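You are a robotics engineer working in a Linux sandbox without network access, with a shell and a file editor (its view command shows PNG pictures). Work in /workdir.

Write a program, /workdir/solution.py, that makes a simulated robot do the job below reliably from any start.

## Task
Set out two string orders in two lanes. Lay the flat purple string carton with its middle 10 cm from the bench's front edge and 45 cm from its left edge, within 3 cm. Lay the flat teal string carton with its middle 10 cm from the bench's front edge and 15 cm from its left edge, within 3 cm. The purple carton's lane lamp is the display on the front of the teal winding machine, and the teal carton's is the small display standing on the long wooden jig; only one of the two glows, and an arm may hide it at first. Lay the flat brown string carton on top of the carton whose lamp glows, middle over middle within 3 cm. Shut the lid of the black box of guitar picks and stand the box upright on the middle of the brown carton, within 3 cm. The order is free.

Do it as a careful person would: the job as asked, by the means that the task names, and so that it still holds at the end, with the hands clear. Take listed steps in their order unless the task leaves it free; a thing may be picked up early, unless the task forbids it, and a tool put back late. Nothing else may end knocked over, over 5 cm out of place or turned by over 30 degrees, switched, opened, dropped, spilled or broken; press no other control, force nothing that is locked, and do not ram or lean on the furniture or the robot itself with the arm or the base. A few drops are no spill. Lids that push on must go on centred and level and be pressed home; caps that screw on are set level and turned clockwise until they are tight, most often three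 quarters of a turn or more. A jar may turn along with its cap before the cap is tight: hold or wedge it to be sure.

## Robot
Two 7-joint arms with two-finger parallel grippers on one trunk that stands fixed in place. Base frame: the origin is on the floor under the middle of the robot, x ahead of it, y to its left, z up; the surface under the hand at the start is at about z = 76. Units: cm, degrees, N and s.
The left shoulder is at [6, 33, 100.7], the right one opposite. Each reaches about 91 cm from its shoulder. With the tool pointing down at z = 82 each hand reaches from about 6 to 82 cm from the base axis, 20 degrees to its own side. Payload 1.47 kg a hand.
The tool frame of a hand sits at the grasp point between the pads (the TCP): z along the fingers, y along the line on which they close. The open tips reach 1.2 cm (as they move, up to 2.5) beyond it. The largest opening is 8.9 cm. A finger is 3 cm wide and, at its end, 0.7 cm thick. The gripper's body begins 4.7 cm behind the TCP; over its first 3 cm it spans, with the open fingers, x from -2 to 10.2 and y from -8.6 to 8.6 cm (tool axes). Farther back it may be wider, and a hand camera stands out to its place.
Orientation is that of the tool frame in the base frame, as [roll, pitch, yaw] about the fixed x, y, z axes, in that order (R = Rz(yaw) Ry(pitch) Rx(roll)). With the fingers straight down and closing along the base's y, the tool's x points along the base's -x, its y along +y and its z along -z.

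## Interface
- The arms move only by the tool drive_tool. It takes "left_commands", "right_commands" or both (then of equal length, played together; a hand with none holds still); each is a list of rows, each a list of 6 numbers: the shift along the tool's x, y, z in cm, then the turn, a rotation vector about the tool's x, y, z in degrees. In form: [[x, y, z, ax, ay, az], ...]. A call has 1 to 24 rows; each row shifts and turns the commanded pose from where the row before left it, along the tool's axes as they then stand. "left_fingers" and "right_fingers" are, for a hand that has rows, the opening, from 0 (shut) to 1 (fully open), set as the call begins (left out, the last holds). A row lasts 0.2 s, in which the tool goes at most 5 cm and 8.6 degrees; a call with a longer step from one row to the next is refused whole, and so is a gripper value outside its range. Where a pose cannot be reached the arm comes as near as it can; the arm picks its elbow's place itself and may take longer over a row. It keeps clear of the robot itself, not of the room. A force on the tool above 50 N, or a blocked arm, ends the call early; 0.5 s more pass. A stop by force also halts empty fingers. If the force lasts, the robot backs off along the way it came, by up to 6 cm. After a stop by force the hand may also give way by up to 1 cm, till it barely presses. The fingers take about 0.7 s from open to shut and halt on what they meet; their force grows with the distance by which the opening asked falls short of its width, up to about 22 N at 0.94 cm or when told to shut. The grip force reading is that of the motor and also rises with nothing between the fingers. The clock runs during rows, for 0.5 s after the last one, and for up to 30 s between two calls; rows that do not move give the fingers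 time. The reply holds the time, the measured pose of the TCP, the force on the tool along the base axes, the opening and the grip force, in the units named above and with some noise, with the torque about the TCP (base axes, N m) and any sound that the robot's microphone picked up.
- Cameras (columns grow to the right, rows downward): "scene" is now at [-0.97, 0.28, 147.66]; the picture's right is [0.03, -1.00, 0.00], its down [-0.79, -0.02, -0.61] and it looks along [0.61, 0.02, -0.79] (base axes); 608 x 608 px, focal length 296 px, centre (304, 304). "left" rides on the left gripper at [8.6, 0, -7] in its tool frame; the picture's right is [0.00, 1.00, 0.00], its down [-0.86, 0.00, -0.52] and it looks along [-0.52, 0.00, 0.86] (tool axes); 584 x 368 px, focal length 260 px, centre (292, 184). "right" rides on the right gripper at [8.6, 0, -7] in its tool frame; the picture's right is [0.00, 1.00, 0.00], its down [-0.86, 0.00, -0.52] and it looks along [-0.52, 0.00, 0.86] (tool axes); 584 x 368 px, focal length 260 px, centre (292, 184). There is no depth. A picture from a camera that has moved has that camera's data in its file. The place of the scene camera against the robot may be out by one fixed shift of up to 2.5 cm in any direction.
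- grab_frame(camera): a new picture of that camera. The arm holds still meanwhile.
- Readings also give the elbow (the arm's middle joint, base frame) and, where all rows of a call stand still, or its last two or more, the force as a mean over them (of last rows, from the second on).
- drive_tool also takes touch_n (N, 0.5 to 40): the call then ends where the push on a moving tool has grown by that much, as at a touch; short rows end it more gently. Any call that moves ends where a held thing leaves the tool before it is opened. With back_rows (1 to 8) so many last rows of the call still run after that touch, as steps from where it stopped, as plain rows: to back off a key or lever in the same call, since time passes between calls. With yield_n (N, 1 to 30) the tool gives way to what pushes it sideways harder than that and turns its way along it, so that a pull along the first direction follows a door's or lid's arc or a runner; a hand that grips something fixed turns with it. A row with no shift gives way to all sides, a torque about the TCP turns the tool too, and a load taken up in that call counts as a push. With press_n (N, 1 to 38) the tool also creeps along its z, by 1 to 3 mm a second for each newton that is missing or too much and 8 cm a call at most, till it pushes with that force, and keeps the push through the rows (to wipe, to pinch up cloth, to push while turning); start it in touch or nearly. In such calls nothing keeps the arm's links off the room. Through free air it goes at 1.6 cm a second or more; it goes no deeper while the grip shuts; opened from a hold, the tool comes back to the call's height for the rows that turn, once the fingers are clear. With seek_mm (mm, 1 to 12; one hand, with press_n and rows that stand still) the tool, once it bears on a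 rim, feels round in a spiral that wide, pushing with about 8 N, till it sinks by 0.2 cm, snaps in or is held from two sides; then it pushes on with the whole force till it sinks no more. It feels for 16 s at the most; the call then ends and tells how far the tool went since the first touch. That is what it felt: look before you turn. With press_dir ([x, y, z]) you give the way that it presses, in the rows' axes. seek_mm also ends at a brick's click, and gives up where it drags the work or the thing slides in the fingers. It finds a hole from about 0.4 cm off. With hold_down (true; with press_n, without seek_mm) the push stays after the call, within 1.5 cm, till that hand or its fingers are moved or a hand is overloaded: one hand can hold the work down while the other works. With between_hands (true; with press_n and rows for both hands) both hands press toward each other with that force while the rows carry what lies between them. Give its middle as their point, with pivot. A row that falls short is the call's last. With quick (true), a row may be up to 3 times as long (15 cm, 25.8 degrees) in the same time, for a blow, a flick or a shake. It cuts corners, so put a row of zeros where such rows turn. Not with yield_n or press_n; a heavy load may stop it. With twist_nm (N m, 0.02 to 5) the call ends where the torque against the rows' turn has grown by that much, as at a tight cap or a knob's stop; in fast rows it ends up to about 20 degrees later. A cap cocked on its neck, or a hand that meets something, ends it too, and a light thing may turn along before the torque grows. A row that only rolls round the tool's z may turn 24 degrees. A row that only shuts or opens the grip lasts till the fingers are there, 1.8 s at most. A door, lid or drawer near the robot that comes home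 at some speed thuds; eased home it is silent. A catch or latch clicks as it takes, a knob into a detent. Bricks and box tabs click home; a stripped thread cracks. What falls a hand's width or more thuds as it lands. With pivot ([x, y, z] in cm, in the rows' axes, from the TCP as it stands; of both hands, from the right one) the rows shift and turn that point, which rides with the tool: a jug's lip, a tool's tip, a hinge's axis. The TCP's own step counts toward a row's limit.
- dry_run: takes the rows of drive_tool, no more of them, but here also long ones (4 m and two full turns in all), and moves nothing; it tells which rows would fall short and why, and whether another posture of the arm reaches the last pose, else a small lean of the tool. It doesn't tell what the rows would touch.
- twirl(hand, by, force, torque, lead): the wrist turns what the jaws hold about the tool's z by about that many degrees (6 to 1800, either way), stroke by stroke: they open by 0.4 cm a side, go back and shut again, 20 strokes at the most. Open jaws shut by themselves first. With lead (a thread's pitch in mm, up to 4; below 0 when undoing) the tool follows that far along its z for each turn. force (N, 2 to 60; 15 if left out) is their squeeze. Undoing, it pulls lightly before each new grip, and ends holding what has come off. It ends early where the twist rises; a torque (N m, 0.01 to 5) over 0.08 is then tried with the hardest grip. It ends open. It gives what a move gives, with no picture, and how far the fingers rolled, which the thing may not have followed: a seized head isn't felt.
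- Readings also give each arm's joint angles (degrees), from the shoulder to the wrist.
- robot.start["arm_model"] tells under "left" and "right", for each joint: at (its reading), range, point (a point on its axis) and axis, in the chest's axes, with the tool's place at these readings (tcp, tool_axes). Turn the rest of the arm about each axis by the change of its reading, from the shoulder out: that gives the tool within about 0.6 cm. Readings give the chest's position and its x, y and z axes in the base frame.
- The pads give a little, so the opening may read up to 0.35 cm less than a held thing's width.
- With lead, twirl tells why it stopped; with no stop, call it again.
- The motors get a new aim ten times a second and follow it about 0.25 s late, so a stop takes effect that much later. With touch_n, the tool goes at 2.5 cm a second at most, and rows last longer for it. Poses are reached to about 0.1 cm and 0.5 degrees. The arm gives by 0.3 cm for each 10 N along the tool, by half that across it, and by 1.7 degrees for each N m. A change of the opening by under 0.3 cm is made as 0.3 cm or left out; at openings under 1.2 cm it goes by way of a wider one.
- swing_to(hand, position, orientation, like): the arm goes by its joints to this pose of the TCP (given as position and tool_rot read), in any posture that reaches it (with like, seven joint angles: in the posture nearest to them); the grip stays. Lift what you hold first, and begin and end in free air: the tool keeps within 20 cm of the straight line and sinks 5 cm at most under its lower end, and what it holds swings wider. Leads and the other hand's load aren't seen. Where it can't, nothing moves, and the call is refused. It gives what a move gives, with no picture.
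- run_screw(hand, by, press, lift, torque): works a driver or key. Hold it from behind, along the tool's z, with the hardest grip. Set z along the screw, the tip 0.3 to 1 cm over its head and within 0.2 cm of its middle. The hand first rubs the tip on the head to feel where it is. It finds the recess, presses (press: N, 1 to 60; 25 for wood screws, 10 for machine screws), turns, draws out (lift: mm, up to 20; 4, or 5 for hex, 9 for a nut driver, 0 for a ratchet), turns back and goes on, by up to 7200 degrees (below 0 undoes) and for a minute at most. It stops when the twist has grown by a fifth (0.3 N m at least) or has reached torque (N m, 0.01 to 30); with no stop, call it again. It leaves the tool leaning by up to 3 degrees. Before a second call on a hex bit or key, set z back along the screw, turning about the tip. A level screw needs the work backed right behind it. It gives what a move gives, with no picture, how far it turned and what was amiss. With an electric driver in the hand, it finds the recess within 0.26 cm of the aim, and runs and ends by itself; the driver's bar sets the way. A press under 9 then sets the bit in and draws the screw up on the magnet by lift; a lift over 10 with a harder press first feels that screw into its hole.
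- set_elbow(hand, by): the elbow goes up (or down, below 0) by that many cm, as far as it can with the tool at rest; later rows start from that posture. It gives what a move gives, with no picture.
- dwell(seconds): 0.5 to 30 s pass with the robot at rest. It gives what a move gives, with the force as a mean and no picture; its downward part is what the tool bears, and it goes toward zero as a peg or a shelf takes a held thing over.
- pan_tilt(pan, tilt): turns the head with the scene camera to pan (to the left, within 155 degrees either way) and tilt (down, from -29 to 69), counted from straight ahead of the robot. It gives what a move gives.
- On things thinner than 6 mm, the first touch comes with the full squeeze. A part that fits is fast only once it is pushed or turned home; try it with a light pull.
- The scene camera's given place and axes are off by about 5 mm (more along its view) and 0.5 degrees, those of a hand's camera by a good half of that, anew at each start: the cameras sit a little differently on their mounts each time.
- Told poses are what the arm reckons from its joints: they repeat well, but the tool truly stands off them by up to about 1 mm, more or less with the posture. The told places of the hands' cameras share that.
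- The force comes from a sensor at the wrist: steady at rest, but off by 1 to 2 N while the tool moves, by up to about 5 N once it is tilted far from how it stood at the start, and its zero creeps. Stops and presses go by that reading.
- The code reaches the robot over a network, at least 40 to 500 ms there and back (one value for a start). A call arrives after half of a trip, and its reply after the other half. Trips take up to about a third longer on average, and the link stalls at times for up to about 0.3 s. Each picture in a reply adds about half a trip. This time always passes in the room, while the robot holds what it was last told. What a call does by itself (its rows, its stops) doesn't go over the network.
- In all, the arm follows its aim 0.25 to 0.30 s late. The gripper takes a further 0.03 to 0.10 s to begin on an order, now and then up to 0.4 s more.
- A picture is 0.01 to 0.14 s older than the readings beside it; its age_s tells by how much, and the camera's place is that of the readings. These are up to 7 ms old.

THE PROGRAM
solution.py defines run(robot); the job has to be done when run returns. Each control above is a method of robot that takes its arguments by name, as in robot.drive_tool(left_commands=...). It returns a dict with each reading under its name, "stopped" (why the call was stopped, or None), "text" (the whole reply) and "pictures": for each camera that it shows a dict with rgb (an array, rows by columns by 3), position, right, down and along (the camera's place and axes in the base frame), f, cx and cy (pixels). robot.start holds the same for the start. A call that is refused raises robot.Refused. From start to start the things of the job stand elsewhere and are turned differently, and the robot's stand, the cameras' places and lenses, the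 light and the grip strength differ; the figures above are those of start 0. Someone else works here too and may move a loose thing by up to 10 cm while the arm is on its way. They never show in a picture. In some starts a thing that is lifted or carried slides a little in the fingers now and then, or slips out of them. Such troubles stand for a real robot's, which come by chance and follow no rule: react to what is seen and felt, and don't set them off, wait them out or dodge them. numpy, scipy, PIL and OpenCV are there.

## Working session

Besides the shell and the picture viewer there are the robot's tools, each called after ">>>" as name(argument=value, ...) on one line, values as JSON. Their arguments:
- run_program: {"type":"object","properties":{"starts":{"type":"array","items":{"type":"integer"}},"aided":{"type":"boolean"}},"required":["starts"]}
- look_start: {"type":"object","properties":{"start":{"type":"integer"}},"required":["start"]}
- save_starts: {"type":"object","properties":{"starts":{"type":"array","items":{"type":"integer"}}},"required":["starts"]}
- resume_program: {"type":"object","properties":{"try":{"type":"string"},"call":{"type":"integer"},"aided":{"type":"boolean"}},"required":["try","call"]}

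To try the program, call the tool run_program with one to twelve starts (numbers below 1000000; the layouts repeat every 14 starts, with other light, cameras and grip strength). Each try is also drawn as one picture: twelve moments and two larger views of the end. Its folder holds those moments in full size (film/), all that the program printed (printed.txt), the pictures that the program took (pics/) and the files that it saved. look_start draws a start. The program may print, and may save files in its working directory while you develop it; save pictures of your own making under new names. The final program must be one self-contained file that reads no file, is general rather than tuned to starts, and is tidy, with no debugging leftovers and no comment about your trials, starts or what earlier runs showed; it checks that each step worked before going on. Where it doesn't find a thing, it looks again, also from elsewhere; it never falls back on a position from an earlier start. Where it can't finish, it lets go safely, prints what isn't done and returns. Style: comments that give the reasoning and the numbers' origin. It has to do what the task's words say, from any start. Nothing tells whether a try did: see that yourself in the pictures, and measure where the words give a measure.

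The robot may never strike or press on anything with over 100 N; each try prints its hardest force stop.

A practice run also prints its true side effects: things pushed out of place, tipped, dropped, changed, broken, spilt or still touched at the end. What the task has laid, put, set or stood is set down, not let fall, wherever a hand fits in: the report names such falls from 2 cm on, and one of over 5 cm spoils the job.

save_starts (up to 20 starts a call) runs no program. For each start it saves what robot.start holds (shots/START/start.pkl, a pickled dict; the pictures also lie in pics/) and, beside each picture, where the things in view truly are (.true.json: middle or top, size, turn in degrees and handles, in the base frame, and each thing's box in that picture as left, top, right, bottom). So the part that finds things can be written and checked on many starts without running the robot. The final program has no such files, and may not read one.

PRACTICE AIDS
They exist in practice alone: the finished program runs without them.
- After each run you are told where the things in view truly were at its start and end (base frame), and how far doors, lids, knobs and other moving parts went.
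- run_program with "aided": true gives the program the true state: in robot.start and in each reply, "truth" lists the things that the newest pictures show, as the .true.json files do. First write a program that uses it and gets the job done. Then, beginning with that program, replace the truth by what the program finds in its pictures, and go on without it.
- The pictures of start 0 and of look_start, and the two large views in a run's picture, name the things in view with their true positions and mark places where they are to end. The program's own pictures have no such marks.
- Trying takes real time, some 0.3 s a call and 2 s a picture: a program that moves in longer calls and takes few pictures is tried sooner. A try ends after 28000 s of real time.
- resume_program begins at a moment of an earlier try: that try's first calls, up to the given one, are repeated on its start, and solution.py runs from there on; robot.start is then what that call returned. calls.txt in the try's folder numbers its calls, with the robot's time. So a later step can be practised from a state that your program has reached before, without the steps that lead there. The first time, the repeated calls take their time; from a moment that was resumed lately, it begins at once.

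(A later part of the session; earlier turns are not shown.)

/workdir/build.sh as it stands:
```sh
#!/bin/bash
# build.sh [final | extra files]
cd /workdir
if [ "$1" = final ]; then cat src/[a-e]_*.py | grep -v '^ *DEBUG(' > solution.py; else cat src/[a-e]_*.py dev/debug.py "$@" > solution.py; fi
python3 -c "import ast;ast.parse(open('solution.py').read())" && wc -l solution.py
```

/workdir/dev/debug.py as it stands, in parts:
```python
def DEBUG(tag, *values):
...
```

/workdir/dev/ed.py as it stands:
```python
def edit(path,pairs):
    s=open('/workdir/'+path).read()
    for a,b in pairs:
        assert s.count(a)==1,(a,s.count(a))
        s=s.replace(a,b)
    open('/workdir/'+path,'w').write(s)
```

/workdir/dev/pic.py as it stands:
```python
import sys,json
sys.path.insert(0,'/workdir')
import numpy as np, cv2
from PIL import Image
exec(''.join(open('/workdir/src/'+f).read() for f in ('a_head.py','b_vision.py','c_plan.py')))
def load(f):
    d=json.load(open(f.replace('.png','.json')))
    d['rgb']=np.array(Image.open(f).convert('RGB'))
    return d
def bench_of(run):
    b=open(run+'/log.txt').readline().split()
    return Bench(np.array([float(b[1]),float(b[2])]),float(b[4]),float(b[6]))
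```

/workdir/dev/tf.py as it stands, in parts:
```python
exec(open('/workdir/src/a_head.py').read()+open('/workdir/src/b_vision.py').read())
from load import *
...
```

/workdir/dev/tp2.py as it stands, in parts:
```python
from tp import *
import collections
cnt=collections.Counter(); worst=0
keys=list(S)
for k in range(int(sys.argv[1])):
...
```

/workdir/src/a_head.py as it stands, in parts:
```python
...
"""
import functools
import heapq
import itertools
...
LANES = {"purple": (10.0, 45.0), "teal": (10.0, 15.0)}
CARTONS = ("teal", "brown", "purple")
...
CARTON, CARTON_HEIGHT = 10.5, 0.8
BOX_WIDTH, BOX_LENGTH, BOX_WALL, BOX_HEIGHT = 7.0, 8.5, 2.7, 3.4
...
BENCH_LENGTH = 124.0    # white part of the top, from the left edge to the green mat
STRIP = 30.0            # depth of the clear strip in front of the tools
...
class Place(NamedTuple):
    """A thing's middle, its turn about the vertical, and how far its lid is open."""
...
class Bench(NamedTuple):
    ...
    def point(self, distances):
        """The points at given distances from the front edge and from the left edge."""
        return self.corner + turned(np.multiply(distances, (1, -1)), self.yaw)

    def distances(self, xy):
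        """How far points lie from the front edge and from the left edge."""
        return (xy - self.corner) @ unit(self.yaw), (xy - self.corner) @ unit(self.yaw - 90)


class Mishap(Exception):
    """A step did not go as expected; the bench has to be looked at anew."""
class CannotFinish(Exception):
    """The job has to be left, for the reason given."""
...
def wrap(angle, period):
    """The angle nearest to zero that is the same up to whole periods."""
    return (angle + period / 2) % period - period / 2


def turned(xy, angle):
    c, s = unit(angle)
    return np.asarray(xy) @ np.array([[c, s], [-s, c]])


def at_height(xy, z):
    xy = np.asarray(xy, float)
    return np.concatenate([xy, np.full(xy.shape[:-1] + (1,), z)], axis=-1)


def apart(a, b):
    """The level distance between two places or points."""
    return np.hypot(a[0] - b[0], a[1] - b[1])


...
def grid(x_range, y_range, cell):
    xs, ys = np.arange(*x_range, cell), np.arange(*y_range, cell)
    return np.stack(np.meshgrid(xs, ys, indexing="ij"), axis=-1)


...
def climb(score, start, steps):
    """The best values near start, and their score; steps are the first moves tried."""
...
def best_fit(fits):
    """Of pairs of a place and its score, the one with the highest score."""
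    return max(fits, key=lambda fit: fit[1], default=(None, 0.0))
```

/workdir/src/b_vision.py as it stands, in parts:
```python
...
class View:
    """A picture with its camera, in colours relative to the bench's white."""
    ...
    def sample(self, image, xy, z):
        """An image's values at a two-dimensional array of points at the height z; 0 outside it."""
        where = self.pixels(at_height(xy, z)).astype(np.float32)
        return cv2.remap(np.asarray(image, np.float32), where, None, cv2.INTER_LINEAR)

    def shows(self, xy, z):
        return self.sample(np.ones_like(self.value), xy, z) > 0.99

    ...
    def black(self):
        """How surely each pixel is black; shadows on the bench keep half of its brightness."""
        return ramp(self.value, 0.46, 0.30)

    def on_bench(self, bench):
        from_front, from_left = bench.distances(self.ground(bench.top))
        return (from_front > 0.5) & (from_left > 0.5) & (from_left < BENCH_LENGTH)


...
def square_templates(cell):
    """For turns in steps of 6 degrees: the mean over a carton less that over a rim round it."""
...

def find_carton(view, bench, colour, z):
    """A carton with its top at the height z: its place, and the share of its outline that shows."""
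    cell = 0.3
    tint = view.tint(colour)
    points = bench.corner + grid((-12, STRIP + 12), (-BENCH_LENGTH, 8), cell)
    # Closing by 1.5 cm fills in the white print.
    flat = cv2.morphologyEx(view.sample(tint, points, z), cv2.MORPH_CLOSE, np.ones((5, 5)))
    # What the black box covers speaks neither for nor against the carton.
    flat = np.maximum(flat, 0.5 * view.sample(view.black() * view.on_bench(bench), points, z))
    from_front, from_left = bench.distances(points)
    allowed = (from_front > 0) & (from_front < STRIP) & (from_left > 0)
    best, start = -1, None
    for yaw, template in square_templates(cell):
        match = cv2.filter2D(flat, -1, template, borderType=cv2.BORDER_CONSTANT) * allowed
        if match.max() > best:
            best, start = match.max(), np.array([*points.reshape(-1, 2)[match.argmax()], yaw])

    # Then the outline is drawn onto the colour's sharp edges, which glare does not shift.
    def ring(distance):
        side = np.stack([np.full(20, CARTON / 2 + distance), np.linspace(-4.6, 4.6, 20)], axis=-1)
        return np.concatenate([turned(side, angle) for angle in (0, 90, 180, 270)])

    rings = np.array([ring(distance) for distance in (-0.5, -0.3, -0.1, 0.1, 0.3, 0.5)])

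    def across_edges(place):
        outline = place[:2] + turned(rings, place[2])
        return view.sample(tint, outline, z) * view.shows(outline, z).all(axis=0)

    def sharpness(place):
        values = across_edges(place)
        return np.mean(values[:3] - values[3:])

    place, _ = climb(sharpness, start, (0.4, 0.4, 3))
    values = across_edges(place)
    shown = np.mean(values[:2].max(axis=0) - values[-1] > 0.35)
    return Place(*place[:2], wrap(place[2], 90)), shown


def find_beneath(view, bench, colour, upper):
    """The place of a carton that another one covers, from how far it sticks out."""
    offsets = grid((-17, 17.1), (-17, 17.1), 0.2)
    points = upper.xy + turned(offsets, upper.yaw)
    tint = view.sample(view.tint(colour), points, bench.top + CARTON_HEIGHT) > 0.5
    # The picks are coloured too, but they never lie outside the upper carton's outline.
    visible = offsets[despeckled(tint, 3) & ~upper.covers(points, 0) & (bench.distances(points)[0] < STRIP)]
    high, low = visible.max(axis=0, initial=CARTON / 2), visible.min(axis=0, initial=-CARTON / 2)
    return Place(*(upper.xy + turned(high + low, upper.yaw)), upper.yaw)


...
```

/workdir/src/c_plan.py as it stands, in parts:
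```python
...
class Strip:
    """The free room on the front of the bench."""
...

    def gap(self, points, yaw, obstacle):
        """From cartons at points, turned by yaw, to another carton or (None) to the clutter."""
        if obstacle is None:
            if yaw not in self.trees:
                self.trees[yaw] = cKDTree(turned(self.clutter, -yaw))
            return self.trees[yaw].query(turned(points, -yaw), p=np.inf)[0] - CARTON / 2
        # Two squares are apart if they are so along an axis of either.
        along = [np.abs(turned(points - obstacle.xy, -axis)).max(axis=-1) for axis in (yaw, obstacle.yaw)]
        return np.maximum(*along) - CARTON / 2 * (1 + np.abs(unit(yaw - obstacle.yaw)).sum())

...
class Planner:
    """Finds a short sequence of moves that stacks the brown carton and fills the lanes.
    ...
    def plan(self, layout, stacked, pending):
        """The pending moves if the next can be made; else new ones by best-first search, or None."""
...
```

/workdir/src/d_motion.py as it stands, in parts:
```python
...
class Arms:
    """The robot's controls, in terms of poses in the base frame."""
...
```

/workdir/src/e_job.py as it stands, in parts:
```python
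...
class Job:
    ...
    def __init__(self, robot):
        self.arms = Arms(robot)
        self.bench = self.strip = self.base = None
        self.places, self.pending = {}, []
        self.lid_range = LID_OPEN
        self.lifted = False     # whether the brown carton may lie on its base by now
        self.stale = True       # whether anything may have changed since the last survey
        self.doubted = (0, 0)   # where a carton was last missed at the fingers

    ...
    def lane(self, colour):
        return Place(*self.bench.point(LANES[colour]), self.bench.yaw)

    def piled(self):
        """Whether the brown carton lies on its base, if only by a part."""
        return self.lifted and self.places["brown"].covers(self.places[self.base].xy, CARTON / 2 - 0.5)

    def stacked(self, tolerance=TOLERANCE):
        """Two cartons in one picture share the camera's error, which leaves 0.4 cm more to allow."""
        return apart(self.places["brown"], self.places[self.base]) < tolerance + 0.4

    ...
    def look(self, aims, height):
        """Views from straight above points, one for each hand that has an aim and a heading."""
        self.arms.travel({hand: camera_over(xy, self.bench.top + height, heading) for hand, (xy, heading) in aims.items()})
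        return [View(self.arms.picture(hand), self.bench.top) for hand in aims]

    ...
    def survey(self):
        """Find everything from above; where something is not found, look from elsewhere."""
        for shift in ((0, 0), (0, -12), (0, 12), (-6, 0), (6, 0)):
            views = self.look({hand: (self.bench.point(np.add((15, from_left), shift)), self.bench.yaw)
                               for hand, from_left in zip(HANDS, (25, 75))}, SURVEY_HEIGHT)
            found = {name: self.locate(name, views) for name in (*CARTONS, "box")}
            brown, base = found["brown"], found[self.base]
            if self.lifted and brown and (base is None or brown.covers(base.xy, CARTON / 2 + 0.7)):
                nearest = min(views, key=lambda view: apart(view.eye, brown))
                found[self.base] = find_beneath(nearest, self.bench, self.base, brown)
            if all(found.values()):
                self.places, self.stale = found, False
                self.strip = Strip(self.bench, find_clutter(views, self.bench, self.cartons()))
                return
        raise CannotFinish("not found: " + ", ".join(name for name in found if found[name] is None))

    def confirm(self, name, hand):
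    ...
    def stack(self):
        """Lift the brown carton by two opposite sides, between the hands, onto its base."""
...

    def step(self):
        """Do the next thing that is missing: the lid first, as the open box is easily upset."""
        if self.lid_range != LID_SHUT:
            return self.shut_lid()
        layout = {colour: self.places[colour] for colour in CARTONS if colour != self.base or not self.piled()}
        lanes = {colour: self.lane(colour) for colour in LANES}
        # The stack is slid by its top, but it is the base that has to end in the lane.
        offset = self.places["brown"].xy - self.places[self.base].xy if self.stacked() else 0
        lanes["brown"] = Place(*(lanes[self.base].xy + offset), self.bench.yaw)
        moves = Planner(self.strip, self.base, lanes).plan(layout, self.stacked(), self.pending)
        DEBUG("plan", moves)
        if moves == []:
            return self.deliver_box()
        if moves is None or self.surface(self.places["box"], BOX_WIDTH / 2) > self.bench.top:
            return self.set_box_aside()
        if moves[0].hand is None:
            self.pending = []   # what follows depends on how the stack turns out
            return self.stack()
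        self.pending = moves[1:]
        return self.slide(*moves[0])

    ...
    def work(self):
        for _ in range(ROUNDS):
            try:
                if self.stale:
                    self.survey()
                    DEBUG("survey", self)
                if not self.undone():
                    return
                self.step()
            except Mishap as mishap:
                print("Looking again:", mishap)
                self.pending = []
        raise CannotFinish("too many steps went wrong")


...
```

```bash
cd /workdir/dev; cp ../src/b_vision.py /workdir/tmp/b_old.py; python3 - <<'EOF'
from ed import edit
edit('src/b_vision.py',[('''    tint = view.tint(colour)
    points = bench.corner + grid((-12, STRIP + 12), (-BENCH_LENGTH, 8), cell)
''','''    known = view.on_bench(bench)    # the bench's wooden rim would pass for a brown carton's edge
    tint = view.tint(colour) * known
    points = bench.corner + grid((-12, STRIP + 12), (-BENCH_LENGTH, 8), cell)
'''),
('''view.black() * view.on_bench(bench), points, z))''','''view.black() * known, points, z))'''),
('''    # Then the outline is drawn onto the colour's sharp edges, which glare does not shift.
''','''    # Glare can put that guess 2 cm out, so from round it the outline is drawn onto the colour's sharp edges.
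'''),
('''        return view.sample(tint, outline, z) * view.shows(outline, z).all(axis=0)
''','''        return view.sample(tint, outline, z) * view.sample(known, outline, z).min(axis=0)
'''),
('''    place, _ = climb(sharpness, start, (0.4, 0.4, 3))
''','''    guesses = [start + at_height(shift, 0) for shift in grid((-2.4, 2.5), (-2.4, 2.5), 0.6).reshape(-1, 2)]
    guesses.sort(key=sharpness, reverse=True)
    place, _ = best_fit(climb(sharpness, guess, (0.4, 0.4, 3)) for guess in guesses[:3])
'''),
('''        return (from_front > 0.5) & (from_left > 0.5) & (from_left < BENCH_LENGTH)
''','''        return ((from_front > 0.6) & (from_left > 0.6) & (from_left < BENCH_LENGTH)).astype(np.float32)
'''),
])
EOF
cat > tcmp.py <<'EOF'
import glob,time,sys
from multiprocessing import Pool
exec(open('/workdir/dev/pic.py').read())
O={}
exec(open('/workdir/src/a_head.py').read()+open('/workdir/tmp/b_old.py').read(),O)
def one(f):
    run=f.split('/pics/')[0]; b=bench_of(run); d=load(f)
    if d['position'][2]<100 or '/000_' in f: 
        if '/000_' in f: return []
        v=View(d,b.top,False); vo=O['View'](d,b.top,False)
    else: v=View(d,b.top); vo=O['View'](d,b.top)
    out=[]
    for c in CARTONS:
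        t=time.time(); p,s=find_carton(v,b,c,b.top+0.8); t=time.time()-t
        q,r=O['find_carton'](vo,b,c,b.top+0.8)
        out.append((f,c,p,s,q,r,d['position'][2],t))
    return out
fs=[f for r in sys.argv[1:] for f in sorted(glob.glob(r+'/pics/*_left.png')+glob.glob(r+'/pics/*_right.png'))[:45]]
with Pool(8) as P: R=sum(P.map(one,fs),[])
print(len(R),'time',np.mean([r[-1] for r in R]))
for f,c,p,s,q,r,z,t in R:
    if (max(s,r)>0.35 and apart(p,q)>0.6):
        print(f[-28:],c,'z%.0f new'%z,np.round(p[:3],1),round(s,2),'old',np.round(q[:3],1),round(r,2))
EOF
nproc; time python3 tcmp.py ../runs/021_* 2>&1 | tail -60
```

```text
2
Traceback (most recent call last):
  File "/workdir/dev/tcmp.py", line 19, in <module>
    with Pool(8) as P: R=sum(P.map(one,fs),[])
                             ~~~~~^^^^^^^^
multiprocessing.pool.MaybeEncodingError: Error sending result: '[[('../runs/021_start29/pics/124_right.png', 'teal', Place(x=np.float64(61.12000000000007), y=np.float64(-38.610000000000355), yaw=np.float64(-42.0), lid=0.0), np.float64(0.0), Place(x=np.float64(63.52000000000007), y=np.float64(-36.210000000000356), yaw=np.float64(-42.0), lid=0.0), np.float64(0.0), 124.07, 0.5729053020477295), ('../runs/021_start29/pics/124_right.png', 'brown', Place(x=np.float64(51.92468255837567), y=np.float64(18.776802830459022), yaw=np.float64(-1.306738406811668), lid=0.0), np.float64(0.6875), Place(x=np.float64(51.563864439018026), y=np.float64(18.828521067082992), yaw=np.float64(-1.2658730941931182), lid=0.0), np.float64(0.825), 124.07, 0.22353410720825195), ('../runs/021_start29/pics/124_right.png', 'purple', Place(x=np.float64(56.7221798040086), y=np.float64(4.737550398775486), yaw=np.float64(-0.6691201412656014), lid=0.0), np.float64(1.0), Place(x=np.float64(56.7221798040086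), y=np.float64(4.737550398775486), yaw=np.float64(-0.6691201412656014), lid=0.0), np.float64(1.0), 124.07, 0.2652556896209717)], [('../runs/021_start29/pics/126_left.png', 'teal', Place(x=np.float64(54.86705213288063), y=np.float64(18.167981349066615), yaw=np.float64(-39.63314398265685), lid=0.0), np.float64(0.0375), Place(x=np.float64(56.18083330778973), y=np.float64(19.865840732639317), yaw=np.float64(-41.64209476409428), lid=0.0), np.float64(0.0125), 107.93, 0.23068475723266602), ('../runs/021_start29/pics/126_left.png', 'brown', Place(x=np.float64(52.01223541204063), y=np.float64(17.81965119522131), yaw=np.float64(0.3450247562579847), lid=0.0), np.float64(0.625), Place(x=np.float64(51.961750768231184), y=np.float64(17.819513546547867), yaw=np.float64(0.22017469320368122), lid=0.0), np.float64(0.75), 107.93, 0.21017217636108398), ('../runs/021_start29/pics/126_left.png', 'purple', Place(x=np.float64(56.78711404358311), y=np.float64(4.888509397208032), yaw=np.float64(0.08223740598791807), lid=0.0), np.float64(0.6125), Place(x=np.float64(55.79640601795571), y=np.float64(4.88779858983952), yaw=np.float64(0.19140796118394832), lid=0.0), np.float64(0.3875), 107.93, 0.622779369354248)], [('../runs/021_start29/pics/130_left.png', 'teal', Place(x=np.float64(51.17638967001451), y=np.float64(14.859779593250618), yaw=np.float64(43.09493299120399), lid=0.0), np.float64(0.0375), Place(x=np.float64(48.820000000000036), y=np.float64(17.189999999999138), yaw=np.float64(42.0), lid=0.0), np.float64(0.0), 90.26, 0.5152332782745361), ('../runs/021_start29/pics/130_left.png', 'brown', Place(x=np.float64(51.912338807326094), y=np.float64(17.700912234756547), yaw=np.float64(-0.41097986737729997), lid=0.0), np.float64(0.4125), Place(x=np.float64(51.41971903116621), y=np.float64(17.679577247481802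), yaw=np.float64(0.15627545241849816), lid=0.0), np.float64(0.6), 90.26, 0.6056313514709473), ('../runs/021_start29/pics/130_left.png', 'purple', Place(x=np.float64(56.962337891694645), y=np.float64(4.837349814608351), yaw=np.float64(0.7071102054260336), lid=0.0), np.float64(0.5125), Place(x=np.float64(56.962337891694645), y=np.float64(4.837349814608351), yaw=np.float64(0.7071102054260336), lid=0.0), np.float64(0.5125), 90.26, 0.5927488803863525)], [('../runs/021_start29/pics/137_left.png', 'teal', Place(x=np.float64(72.82000000000008), y=np.float64(-14.310000000000587), yaw=np.float64(-42.0), lid=0.0), np.float64(0.0), Place(x=np.float64(75.22000000000008), y=np.float64(-11.910000000000586), yaw=np.float64(-42.0), lid=0.0), np.float64(0.0), 123.95, 0.47124814987182617), ('../runs/021_start29/pics/137_left.png', 'brown', Place(x=np.float64(56.445494948127205), y=np.float64(34.990266764922474), yaw=np.float64(0.6167737983984054), lid=0.0), np.float64(0.825), Place(x=np.float64(56.44834324875951), y=np.float64(34.98076161969144), yaw=np.float64(0.7691275019301429), lid=0.0), np.float64(0.825), 123.95, 0.5088493824005127), ('../runs/021_start29/pics/137_left.png', 'purple', Place(x=np.float64(56.966060134402305), y=np.float64(4.870349069571719), yaw=np.float64(0.45404150676721855), lid=0.0), np.float64(1.0), Place(x=np.float64(56.95883761215746), y=np.float64(4.876196278858622), yaw=np.float64(0.5076733358217567), lid=0.0), np.float64(1.0), 123.95, 0.5853986740112305)], [('../runs/021_start29/pics/138_right.png', 'teal', Place(x=np.float64(60.52000000000007), y=np.float64(-38.31000000000036), yaw=np.float64(-42.0), lid=0.0), np.float64(0.0), Place(x=np.float64(62.920000000000066), y=np.float64(-35.91000000000036), yaw=np.float64(-42.0), lid=0.0), np.float64(0.0), 123.93, 0.5247976779937744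), ('../runs/021_start29/pics/138_right.png', 'brown', Place(x=np.float64(60.52000000000007), y=np.float64(-38.31000000000036), yaw=np.float64(-42.0), lid=0.0), np.float64(0.0), Place(x=np.float64(62.920000000000066), y=np.float64(-35.91000000000036), yaw=np.float64(-42.0), lid=0.0), np.float64(0.0), 123.93, 0.5802488327026367), ('../runs/021_start29/pics/138_right.png', 'purple', Place(x=np.float64(56.73407203889936), y=np.float64(4.758610834689414), yaw=np.float64(-0.3489439260189826), lid=0.0), np.float64(1.0), Place(x=np.float64(56.73316508203597), y=np.float64(4.761689898679444), yaw=np.float64(-0.4173170300704996), lid=0.0), np.float64(1.0), 123.93, 0.2174077033996582)], [('../runs/021_start29/pics/140_right.png', 'teal', Place(x=np.float64(60.82000000000007), y=np.float64(-38.01000000000036), yaw=np.float64(-42.0), lid=0.0), np.float64(0.0), Place(x=np.float64(63.22000000000007), y=np.float64(-35.61000000000036), yaw=np.float64(-42.0), lid=0.0), np.float64(0.0), 107.92, 0.31522321701049805), ('../runs/021_start29/pics/140_right.png', 'brown', Place(x=np.float64(60.82000000000007), y=np.float64(-38.01000000000036), yaw=np.float64(-42.0), lid=0.0), np.float64(0.0), Place(x=np.float64(63.22000000000007), y=np.float64(-35.61000000000036), yaw=np.float64(-42.0), lid=0.0), np.float64(0.0), 107.92, 0.3990795612335205), ('../runs/021_start29/pics/140_right.png', 'purple', Place(x=np.float64(60.82000000000007), y=np.float64(-38.01000000000036), yaw=np.float64(-42.0), lid=0.0), np.float64(0.0), Place(x=np.float64(63.22000000000007), y=np.float64(-35.61000000000036), yaw=np.float64(-42.0), lid=0.0), np.float64(0.0), 107.92, 0.46347880363464355)], [('../runs/021_start29/pics/152_left.png', 'teal', Place(x=np.float64(50.920000000000044), y=np.float64(-15.210000000000578), yaw=np.float64(-12.0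), lid=0.0), np.float64(0.0), Place(x=np.float64(53.32000000000004), y=np.float64(-12.810000000000578), yaw=np.float64(-12.0), lid=0.0), np.float64(0.0), 123.92, 0.4640023708343506), ('../runs/021_start29/pics/152_left.png', 'brown', Place(x=np.float64(56.39651869493064), y=np.float64(34.972674221666836), yaw=np.float64(0.5016840750556), lid=0.0), np.float64(0.825), Place(x=np.float64(56.39862474606983), y=np.float64(34.9696618893278), yaw=np.float64(0.5533395473185649), lid=0.0), np.float64(0.825), 123.92, 0.23112988471984863), ('../runs/021_start29/pics/152_left.png', 'purple', Place(x=np.float64(56.95469798048284), y=np.float64(4.875729834436024), yaw=np.float64(0.40341463221295015), lid=0.0), np.float64(1.0), Place(x=np.float64(56.96021924320094), y=np.float64(4.87295220670269), yaw=np.float64(0.3238740895901273), lid=0.0), np.float64(1.0), 123.92, 0.21506285667419434)], [('../runs/021_start29/pics/153_right.png', 'teal', Place(x=np.float64(50.62000000000004), y=np.float64(-14.01000000000059), yaw=np.float64(42.0), lid=0.0), np.float64(0.0), Place(x=np.float64(53.02000000000004), y=np.float64(-11.61000000000059), yaw=np.float64(42.0), lid=0.0), np.float64(0.0), 124.06, 0.521308183670044), ('../runs/021_start29/pics/153_right.png', 'brown', Place(x=np.float64(50.62000000000004), y=np.float64(-14.01000000000059), yaw=np.float64(42.0), lid=0.0), np.float64(0.0), Place(x=np.float64(53.62000000000005), y=np.float64(-12.810000000000578), yaw=np.float64(0.0), lid=0.0), np.float64(0.0), 124.06, 0.6294503211975098), ('../runs/021_start29/pics/153_right.png', 'purple', Place(x=np.float64(56.71769794381853), y=np.float64(4.747054731433503), yaw=np.float64(-0.2777811716345653), lid=0.0), np.float64(1.0), Place(x=np.float64(56.72456658098275), y=np.float64(4.75366351866444), yaw=np.float64(-0.33645323779561664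), lid=0.0), np.float64(1.0), 124.06, 0.6521456241607666)], [('../runs/021_start29/pics/155_left.png', 'teal', Place(x=np.float64(52.42000000000005), y=np.float64(7.589999999999206), yaw=np.float64(-42.0), lid=0.0), np.float64(0.0), Place(x=np.float64(54.82000000000005), y=np.float64(9.989999999999206), yaw=np.float64(-42.0), lid=0.0), np.float64(0.0), 107.9, 0.5070583820343018), ('../runs/021_start29/pics/155_left.png', 'brown', Place(x=np.float64(56.49027582107994), y=np.float64(34.85648226654388), yaw=np.float64(0.03996832969118458), lid=0.0), np.float64(0.9), Place(x=np.float64(56.487069176004546), y=np.float64(34.855736908883614), yaw=np.float64(0.06138102230769249), lid=0.0), np.float64(0.9), 107.9, 0.5021295547485352), ('../runs/021_start29/pics/155_left.png', 'purple', Place(x=np.float64(57.003870960772886), y=np.float64(4.968517428645426), yaw=np.float64(0.3731351505388574), lid=0.0), np.float64(0.4375), Place(x=np.float64(56.99667017506532), y=np.float64(4.9647322476838225), yaw=np.float64(0.7326660631048654), lid=0.0), np.float64(0.4375), 107.9, 0.40778160095214844)], [('../runs/021_start29/pics/157_left.png', 'teal', Place(x=np.float64(51.22000000000005), y=np.float64(-14.610000000000584), yaw=np.float64(42.0), lid=0.0), np.float64(0.0), Place(x=np.float64(53.62000000000005), y=np.float64(-12.210000000000583), yaw=np.float64(42.0), lid=0.0), np.float64(0.0), 107.72, 0.3109776973724365), ('../runs/021_start29/pics/157_left.png', 'brown', Place(x=np.float64(51.22000000000005), y=np.float64(-14.610000000000584), yaw=np.float64(42.0), lid=0.0), np.float64(0.0), Place(x=np.float64(53.62000000000005), y=np.float64(-13.410000000000572), yaw=np.float64(0.0), lid=0.0), np.float64(0.0), 107.72, 0.5332167148590088), ('../runs/021_start29/pics/157_left.png', 'purple', Place(x=np.float64(56.51225842246601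), y=np.float64(4.5185450623489976), yaw=np.float64(0.6538666004801357), lid=0.0), np.float64(0.675), Place(x=np.float64(56.51060956951838), y=np.float64(4.516678704418394), yaw=np.float64(0.5672309012681396), lid=0.0), np.float64(0.675), 107.72, 0.5362632274627686)], [('../runs/021_start29/pics/169_left.png', 'teal', Place(x=np.float64(54.52000000000005), y=np.float64(32.48999999999897), yaw=np.float64(-6.0), lid=0.0), np.float64(0.0), Place(x=np.float64(56.92000000000005), y=np.float64(34.88999999999897), yaw=np.float64(-6.0), lid=0.0), np.float64(0.0), 123.88, 0.6082465648651123), ('../runs/021_start29/pics/169_left.png', 'brown', Place(x=np.float64(56.40799548721985), y=np.float64(34.92574840744324), yaw=np.float64(0.45198906388013427), lid=0.0), np.float64(0.6), Place(x=np.float64(56.40548784352738), y=np.float64(34.92759191280779), yaw=np.float64(0.4049008509984162), lid=0.0), np.float64(0.6), 123.88, 0.616185188293457), ('../runs/021_start29/pics/169_left.png', 'purple', Place(x=np.float64(56.95672031420781), y=np.float64(4.862292782914158), yaw=np.float64(0.30253566575031243), lid=0.0), np.float64(1.0), Place(x=np.float64(56.95672031420781), y=np.float64(4.862292782914158), yaw=np.float64(0.30253566575031243), lid=0.0), np.float64(1.0), 123.88, 0.5370221138000488)], [('../runs/021_start29/pics/170_right.png', 'teal', Place(x=np.float64(71.0200000000001), y=np.float64(-62.31000000000013), yaw=np.float64(-42.0), lid=0.0), np.float64(0.0), Place(x=np.float64(73.4200000000001), y=np.float64(-59.91000000000013), yaw=np.float64(-42.0), lid=0.0), np.float64(0.0), 123.91, 0.5645685195922852), ('../runs/021_start29/pics/170_right.png', 'brown', Place(x=np.float64(76.13276859644647), y=np.float64(-22.2519976340717), yaw=np.float64(-35.84087061334919), lid=0.0), np.float64(0.1625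), Place(x=np.float64(76.12813457005454), y=np.float64(-22.245905706732636), yaw=np.float64(-35.77288549008319), lid=0.0), np.float64(0.1625), 123.91, 0.5044682025909424), ('../runs/021_start29/pics/170_right.png', 'purple', Place(x=np.float64(56.7090038585202), y=np.float64(4.722510497784048), yaw=np.float64(-0.18192622608926), lid=0.0), np.float64(1.0), Place(x=np.float64(56.7090038585202), y=np.float64(4.722510497784048), yaw=np.float64(-0.18192622608926), lid=0.0), np.float64(1.0), 123.91, 0.32869720458984375)], [], [], [('../runs/021_start30/pics/009_left.png', 'teal', Place(x=np.float64(61.78294197978084), y=np.float64(19.046268249877688), yaw=np.float64(-0.40925407816795456), lid=0.0), np.float64(1.0), Place(x=np.float64(61.773807444622776), y=np.float64(19.049207312695682), yaw=np.float64(-0.5492580327057581), lid=0.0), np.float64(1.0), 123.87, 0.3242790699005127), ('../runs/021_start30/pics/009_left.png', 'brown', Place(x=np.float64(53.17556948709989), y=np.float64(-2.7269764592161905), yaw=np.float64(-2.5220940373203007), lid=0.0), np.float64(0.95), Place(x=np.float64(53.17744921116615), y=np.float64(-2.7286259214786557), yaw=np.float64(-2.514580609588897), lid=0.0), np.float64(0.95), 123.87, 0.33410096168518066), ('../runs/021_start30/pics/009_left.png', 'purple', Place(x=np.float64(61.59837214417225), y=np.float64(-14.519454191029379), yaw=np.float64(-0.5349147779103731), lid=0.0), np.float64(0.1625), Place(x=np.float64(61.60233223083962), y=np.float64(-14.533992768419045), yaw=np.float64(-0.49758076911255245), lid=0.0), np.float64(0.15), 123.87, 0.3476896286010742)]]'. Reason: 'PicklingError("Can't pickle <class 'Place'>: attribute lookup Place on builtins failed")'
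real	2m24.089s
user	4m43.101s
sys	0m2.274s
```

```bash
cd /workdir/dev; sed -i 's/out.append((f,c,p,s,q,r,/out.append((f,c,tuple(p),s,tuple(q),r,/; s/Pool(8)/Pool(2)/' tcmp.py; python3 tcmp.py ../runs/021_* 2>&1 | cut -c1-130 > /tmp/cmp.txt; wc -l /tmp/cmp.txt; head -1 /tmp/cmp.txt; awk '{print}' /tmp/cmp.txt | tail -n +2 | head -70
```

```text
69 /tmp/cmp.txt
1275 time 0.10361871738059848
1_start28/pics/019_right.png teal z124 new [62.  24.  -0.1] 0.51 old [61.9 21.3 -0.2] 0.31
1_start28/pics/038_right.png teal z124 new [62.  23.9 -0.1] 0.51 old [62.  20.7 -0.1] 0.28
1_start28/pics/053_right.png teal z124 new [48.9 26.5 -0.8] 0.57 old [48.9 25.  -0.8] 0.35
1_start28/pics/084_right.png brown z124 new [48.7 26.6 -4.6] 0.59 old [48.6 25.5 -3.1] 0.38
1_start28/pics/099_right.png brown z124 new [48.6 26.6 -4.1] 0.59 old [48.6 25.6 -4. ] 0.36
21_start28/pics/105_left.png brown z90 new [46.4 26.2 -4.4] 0.34 old [48.  26.  -7.9] 0.48
21_start29/pics/018_left.png purple z124 new [ 65.5 -11.5  -5.4] 0.42 old [ 63.2 -11.3  38.2] 0.12
21_start29/pics/036_left.png purple z124 new [ 65.5 -11.5  -5.5] 0.4 old [ 63.2 -11.3  39.6] 0.12
21_start29/pics/126_left.png purple z108 new [56.8  4.9  0.1] 0.61 old [55.8  4.9  0.2] 0.39
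1_start30/pics/019_right.png teal z124 new [62.5 18.3 -0.5] 0.54 old [62.5 16.   0. ] 0.31
1_start30/pics/022_right.png brown z108 new [54.  -3.4 -2.3] 0.56 old [53.8 -4.8 -3.7] 0.34
1_start30/pics/038_right.png teal z124 new [62.5 18.3 -0.4] 0.54 old [62.5 16.  -1. ] 0.3
1_start30/pics/053_right.png teal z124 new [49.6 23.7 -1.9] 0.48 old [49.6 20.  -1.6] 0.24
21_start30/pics/071_left.png brown z108 new [48.2  0.4  0.1] 0.68 old [46.2  0.4 -0.4] 0.65
21_start30/pics/077_left.png brown z86 new [48.2 -2.1 -1.1] 0.51 old [48.2  0.1  0.1] 0.51
1_start30/pics/101_right.png brown z124 new [49.3 24.6 -0.1] 0.46 old [49.3 23.6  0.1] 0.24
1_start30/pics/115_right.png brown z124 new [49.2 24.6  0.2] 0.44 old [49.2 23.5  0.1] 0.2
21_start31/pics/077_left.png teal z86 new [53.7 20.5  0.2] 0.46 old [53.7 18.5 -0.2] 0.22
1_start31/pics/101_right.png brown z108 new [53.2 21.2 -1.2] 0.44 old [51.3 21.2 -1.5] 0.36
21_start31/pics/119_left.png purple z90 new [56.   6.4 -0.7] 0.51 old [56.1  7.4 -0.4] 0.29
1_start32/pics/019_right.png teal z124 new [57.5 23.8 -0.2] 0.52 old [57.4 21.2  0. ] 0.3
1_start32/pics/037_right.png teal z124 new [57.5 23.8  0. ] 0.51 old [57.5 21.1 -0.1] 0.29
1_start32/pics/086_right.png brown z124 new [44.  29.5 -0.8] 0.45 old [44.1 27.6  2.7] 0.22
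1_start32/pics/100_right.png brown z124 new [44.1 29.5 -0.2] 0.44 old [44.1 28.6  0.4] 0.21
21_start32/pics/106_left.png brown z90 new [42.2 27.2 -0.5] 0.39 old [42.9 29.5 -5.4] 0.41
1_start33/pics/018_right.png purple z124 new [47.9 -8.  -1.7] 0.59 old [45.7 -7.9 -3.7] 0.75
1_start33/pics/036_right.png purple z124 new [47.9 -8.  -2.2] 0.59 old [45.7 -7.9 -3.2] 0.75
1_start33/pics/051_right.png purple z124 new [47.9 -7.9 -2.2] 0.59 old [45.7 -7.9 -2.5] 0.76
1_start33/pics/066_right.png purple z124 new [47.9 -7.9 -2.3] 0.59 old [45.7 -7.9 -3.1] 0.75
1_start33/pics/103_right.png purple z124 new [47.9 -8.  -1.9] 0.59 old [45.7 -7.9 -3. ] 0.75
21_start33/pics/123_left.png brown z90 new [46.6 25.4 -0.6] 0.34 old [48.  25.3 -1.3] 0.38
1_start34/pics/022_right.png purple z108 new [61.4 -1.3  0.9] 0.56 old [58.8 -1.3  1. ] 0.34
21_start34/pics/045_left.png brown z90 new [60.6 12.8 -2.8] 0.44 old [60.5 15.2 41.7] 0.12
1_start34/pics/056_right.png teal z108 new [49.2 25.9 -0.2] 0.59 old [49.2 24.9 -0.4] 0.41
1_start34/pics/061_right.png brown z90 new [60.2 12.4 -4.9] 0.46 old [60.1 10.7 -3.2] 0.29
1_start34/pics/068_right.png teal z108 new [49.2 25.8 -1.2] 0.36 old [49.1 24.3 -0.3] 0.12
1_start34/pics/068_right.png brown z108 new [60.5 12.4 -3.2] 0.44 old [58.7 12.5 -4. ] 0.2
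21_start34/pics/132_left.png brown z90 new [48.6 25.5 -0.9] 0.56 old [47.3 25.5  0.5] 0.5
1_start35/pics/053_right.png teal z124 new [43.2 28.4  0.3] 0.51 old [43.2 25.6  0.1] 0.29
1_start35/pics/084_right.png brown z124 new [43.  28.8  2. ] 0.48 old [43.1 25.5  2.4] 0.25
21_start35/pics/105_left.png brown z90 new [43.6 29.  -0.6] 0.55 old [42.2 29.1  0.1] 0.57
21_start36/pics/107_left.png brown z90 new [48.2 22.1  3. ] 0.41 old [48.2 23.1  6.3] 0.45
1_start37/pics/018_right.png teal z124 new [66.9 27.9 -0.3] 0.59 old [66.9 26.4 -0.8] 0.35
1_start37/pics/051_right.png teal z124 new [66.9 27.9 -0.3] 0.59 old [66.9 26.4 -0.4] 0.36
1_start37/pics/066_right.png teal z124 new [66.9 27.9 -0.8] 0.56 old [66.9 26.1 -0.7] 0.34
21_start37/pics/090_left.png teal z86 new [53.8 19.3  1. ] 0.46 old [53.9 17.3  1. ] 0.24
1_start38/pics/022_right.png purple z108 new [ 54.3  -5.9 -11.5] 0.61 old [ 54.1  -7.  -12.5] 0.4
21_start38/pics/132_left.png brown z90 new [48.6 24.7 -2.5] 0.61 old [47.5 24.6  0.2] 0.46
21_start39/pics/089_left.png brown z124 new [43.1 28.5 -4.6] 0.71 old [41.  28.7 -2.7] 0.74
1_start39/pics/090_right.png brown z124 new [43.2 28.9 -4.1] 0.49 old [42.6 27.  30.8] 0.16
21_start39/pics/105_left.png brown z124 new [43.1 28.5 -4.5] 0.75 old [41.  28.6 -2.1] 0.72
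1_start39/pics/106_right.png brown z124 new [43.3 28.8 -4.5] 0.46 old [ 41.6  23.7 -31.4] 0.19
21_start39/pics/121_left.png brown z124 new [43.  28.5 -4.5] 0.78 old [41.  28.6 -1.9] 0.72
1_start39/pics/122_right.png brown z124 new [43.3 28.9 -5. ] 0.5 old [42.8 26.9 32.9] 0.19
21_start39/pics/136_left.png brown z124 new [43.1 28.5 -4.7] 0.75 old [40.9 28.6 -2.3] 0.72
1_start39/pics/137_right.png brown z124 new [43.3 28.9 -5.2] 0.5 old [42.4 26.6 32.6] 0.19
21_start39/pics/151_left.png brown z124 new [43.  28.5 -4.4] 0.76 old [40.9 28.6 -1.9] 0.72
1_start39/pics/152_right.png brown z124 new [43.2 28.9 -4. ] 0.44 old [41.6 26.3 28.5] 0.16
21_start39/pics/166_left.png brown z124 new [43.1 28.5 -4.5] 0.76 old [40.9 28.6 -2.6] 0.74
1_start39/pics/167_right.png brown z124 new [43.3 28.9 -4. ] 0.46 old [42.1 27.4 20. ] 0.24
21_start39/pics/181_left.png brown z124 new [43.  28.5 -4.7] 0.75 old [40.9 28.6 -2. ] 0.71
1_start39/pics/182_right.png brown z124 new [43.3 28.9 -4.3] 0.46 old [42.2 27.3 19.9] 0.24
21_start39/pics/195_left.png brown z124 new [43.1 28.5 -4.7] 0.72 old [41.  28.6 -1.9] 0.72
1_start39/pics/196_right.png brown z124 new [43.3 28.9 -4.3] 0.46 old [42.1 27.4 19.5] 0.22
21_start39/pics/210_left.png brown z124 new [43.  28.5 -4.5] 0.71 old [40.9 28.6 -2.1] 0.72
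1_start39/pics/211_right.png brown z124 new [43.3 28.9 -4.3] 0.46 old [41.6 26.2 31.5] 0.15
21_start39/pics/224_left.png brown z124 new [43.  28.5 -4.6] 0.78 old [41.  28.6 -2.3] 0.72
1_start39/pics/225_right.png brown z124 new [43.3 29.  -4.1] 0.49 old [42.1 25.7 40.9] 0.14
```

```bash
cd /workdir/dev; python3 - <<'EOF'
from ed import edit
s=open('/workdir/src/b_vision.py').read()
a=s.index('def find_carton'); b=s.index('def find_beneath')
s=s[:a]+'''def find_carton(view, bench, colour, z):
    """A carton with its top at the height z: its place, and the share of its outline that shows."""
    cell = 0.3
    on_bench = view.on_bench(bench)
    # The bench's wooden rim would pass for an edge of the brown carton.
    known = on_bench if colour == "brown" else np.ones_like(on_bench)
    tint = view.tint(colour) * known
    points = bench.corner + grid((-12, STRIP + 12), (-BENCH_LENGTH, 8), cell)
    # Closing by 1.5 cm fills in the white print.
    flat = cv2.morphologyEx(view.sample(tint, points, z), cv2.MORPH_CLOSE, np.ones((5, 5)))
    # What the black box covers speaks neither for nor against the carton.
    flat = np.maximum(flat, 0.5 * view.sample(view.black() * on_bench, points, z))
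    from_front, from_left = bench.distances(points)
    allowed = (from_front > 0) & (from_front < STRIP) & (from_left > 0)
    best, rough = -1, None
    for yaw, template in square_templates(cell):
        match = cv2.filter2D(flat, -1, template, borderType=cv2.BORDER_CONSTANT) * allowed
        if match.max() > best:
            best, rough = match.max(), np.array([*points.reshape(-1, 2)[match.argmax()], yaw])
    return fit_carton(view, tint, known, rough, z)


def fit_carton(view, tint, known, rough, z):
    """Draw a carton's outline onto the sharp edges of its colour, from up to 2.4 cm away."""
    def ring(distance):
        side = np.stack([np.full(20, CARTON / 2 + distance), np.linspace(-4.6, 4.6, 20)], axis=-1)
        return np.concatenate([turned(side, angle) for angle in (0, 90, 180, 270)])

    rings = np.array([ring(distance) for distance in (-0.5, -0.3, -0.1, 0.1, 0.3, 0.5, 0.9, 1.4, 1.9)])

    def across_edges(place):
        """The colour just inside the outline, just outside it, and farther out."""
        outline = place[:2] + turned(rings, place[2])
        inside, outside, beyond = np.split(view.sample(tint, outline, z), 3)
        seen = view.sample(known, outline[:6], z).min(axis=0)
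        return inside * seen, outside * seen, beyond

    def sharpness(place):
        # The print has sharp edges too, but with more of the colour beyond them.
        inside, outside, beyond = across_edges(place)
        return np.mean(inside - outside - beyond)

    guesses = [rough + at_height(shift, 0) for shift in grid((-2.4, 2.5), (-2.4, 2.5), 0.6).reshape(-1, 2)]
    guesses.sort(key=sharpness, reverse=True)
    place, _ = best_fit(climb(sharpness, guess, (0.4, 0.4, 3)) for guess in guesses[:3])
    inside, outside, _ = across_edges(place)
    return Place(*place[:2], wrap(place[2], 90)), np.mean(inside[:2].max(axis=0) - outside[-1] > 0.35)


'''+s[b:]
open('/workdir/src/b_vision.py','w').write(s)

edit('src/e_job.py',[
('''        for shift in ((0, 0), (0, -12), (0, 12), (-6, 0), (6, 0)):
            views = self.look({hand: (self.bench.point(np.add((15, from_left), shift)), self.bench.yaw)
''','''        for _ in range(len(self.shifts)):
            views = self.look({hand: (self.bench.point(np.add((15, from_left), self.shifts[0])), self.bench.yaw)
'''),
('''                return
        raise CannotFinish("not found: "''','''                return
            self.shifts.rotate(-1)
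        raise CannotFinish("not found: "'''),
('''        self.doubted = (0, 0) ''','''        # Where the surveys are made from. A change moves the glare, so a wrong sight does not recur.
        self.shifts = collections.deque([(0, 0), (3, -8), (-3, 6), (4, 5), (-4, -6)])
        self.doubted = (0, 0) '''),
('''                print("Looking again:", mishap)
''','''                print("Looking again:", mishap)
                self.shifts.rotate(-1)
'''),
('''        layout = {colour: self.places[colour] for colour in CARTONS if colour != self.base or not self.piled()}
        lanes = {colour: self.lane(colour) for colour in LANES}
        # The stack is slid by its top, but it is the base that has to end in the lane.
        offset = self.places["brown"].xy - self.places[self.base].xy if self.stacked() else 0
        lanes["brown"] = Place(*(lanes[self.base].xy + offset), self.bench.yaw)
        moves = Planner(self.strip, self.base, lanes).plan(layout, self.stacked(), self.pending)
        DEBUG("plan", moves)
        if moves == []:
''','''        moves = self.plan(self.strip)
        DEBUG("plan", moves)
        if moves is None and self.plan(self.strip.without(self.places["box"])) is None:
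            self.stale = True
            raise Mishap("no free way for the cartons is to be seen")
        if moves == []:
'''),
('''    def step(self):
''','''    def plan(self, strip):
        """The moves of the cartons that are still needed, or None if there is no room for them."""
        layout = {colour: self.places[colour] for colour in CARTONS if colour != self.base or not self.piled()}
        lanes = {colour: self.lane(colour) for colour in LANES}
        # The stack is slid by its top, but it is the base that has to end in the lane.
        offset = self.places["brown"].xy - self.places[self.base].xy if self.stacked() else 0
        lanes["brown"] = Place(*(lanes[self.base].xy + offset), self.bench.yaw)
        return Planner(strip, self.base, lanes).plan(layout, self.stacked(), self.pending)

    def step(self):
'''),
])
edit('src/a_head.py',[('import functools\n','import collections\nimport functools\n')])
edit('src/c_plan.py',[('''    def gap(self, points, yaw, obstacle):
''','''    def without(self, box):
        """The strip as it would be with the box gone, and the 3 cm that it hides or shades."""
        return Strip(self.bench, self.clutter[apart(self.clutter.T, box) > np.hypot(BOX_WIDTH, BOX_LENGTH) / 2 + 3])

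    def gap(self, points, yaw, obstacle):
''')])
EOF
cat > t_truth.py <<'EOF'


import json as _json
_N = [0]
def _pic(self, camera):
    r = self.robot.grab_frame(camera=camera)
    if r.get("truth"):
        with open("truth.jsonl", "a") as f:
            f.write(_json.dumps({"camera": camera, "position": list(r["pictures"][camera]["position"]),
                                 "truth": [{k: t[k] for k in ("name", "centre", "yaw")} for t in r["truth"] if t["name"] in ("string pack", "pick box", "pick box lid") and "yaw" in t]}) + "\n")
    return r["pictures"][camera]
Arms.picture = _pic
EOF
python3 tcmp.py ../runs/021_start3[0239] ../runs/021_start28 2>&1 | cut -c1-130 > /tmp/cmp.txt; grep -v -e "start39.*brown z124" /tmp/cmp.txt | head -40; grep -e "start39.*brown z124" /tmp/cmp.txt | head -3;  cd ..; ./build.sh dev/t_truth.py
```

```text
525 time 0.12442426772344681
1_start30/pics/019_right.png teal z124 new [62.5 18.3 -0.5] 0.54 old [62.5 16.   0. ] 0.31
1_start30/pics/022_right.png brown z108 new [54.  -3.4 -2.3] 0.56 old [53.8 -4.8 -3.7] 0.34
1_start30/pics/038_right.png teal z124 new [62.5 18.3 -0.4] 0.54 old [62.5 16.  -1. ] 0.3
1_start30/pics/053_right.png teal z124 new [49.6 23.7 -2. ] 0.48 old [49.6 20.  -1.6] 0.24
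21_start30/pics/071_left.png brown z108 new [48.2  0.4  0.1] 0.68 old [46.2  0.4 -0.4] 0.65
1_start30/pics/101_right.png brown z124 new [49.3 24.6 -0.1] 0.46 old [49.3 23.6  0.1] 0.24
1_start30/pics/115_right.png brown z124 new [49.2 24.6  0. ] 0.44 old [49.2 23.5  0.1] 0.2
1_start32/pics/019_right.png teal z124 new [57.5 23.8 -0.2] 0.52 old [57.4 21.2  0. ] 0.3
1_start32/pics/037_right.png teal z124 new [57.5 23.8  0. ] 0.51 old [57.5 21.1 -0.1] 0.29
1_start32/pics/086_right.png brown z124 new [44.2 29.5 -1.2] 0.45 old [44.1 27.6  2.7] 0.22
1_start32/pics/100_right.png brown z124 new [44.1 29.5 -0.1] 0.44 old [44.1 28.6  0.4] 0.21
21_start32/pics/106_left.png brown z90 new [43.7 29.5 -1. ] 0.26 old [42.9 29.5 -5.4] 0.41
21_start33/pics/038_left.png purple z108 new [45.5 -8.7 -3.7] 0.55 old [45.6 -7.6 -5.6] 0.32
21_start33/pics/123_left.png brown z90 new [48.8 25.4 -0.2] 0.3 old [48.  25.3 -1.3] 0.38
1_start28/pics/019_right.png teal z124 new [62.  24.  -0.1] 0.51 old [61.9 21.3 -0.2] 0.31
1_start28/pics/038_right.png teal z124 new [62.  23.9 -0.1] 0.51 old [62.  20.7 -0.1] 0.28
1_start28/pics/053_right.png teal z124 new [48.9 26.5 -0.8] 0.57 old [48.9 25.  -0.8] 0.35
1_start28/pics/084_right.png brown z124 new [48.7 26.6 -4.6] 0.59 old [48.6 25.5 -3.1] 0.38
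1_start28/pics/099_right.png brown z124 new [48.7 26.6 -4.2] 0.59 old [48.6 25.6 -4. ] 0.36
21_start39/pics/089_left.png brown z124 new [43.1 28.5 -4.6] 0.71 old [41.  28.7 -2.7] 0.74
1_start39/pics/090_right.png brown z124 new [43.3 28.9 -4.5] 0.48 old [42.6 27.  30.8] 0.16
21_start39/pics/105_left.png brown z124 new [43.1 28.5 -4.5] 0.75 old [41.  28.6 -2.1] 0.72
1072 solution.py
```

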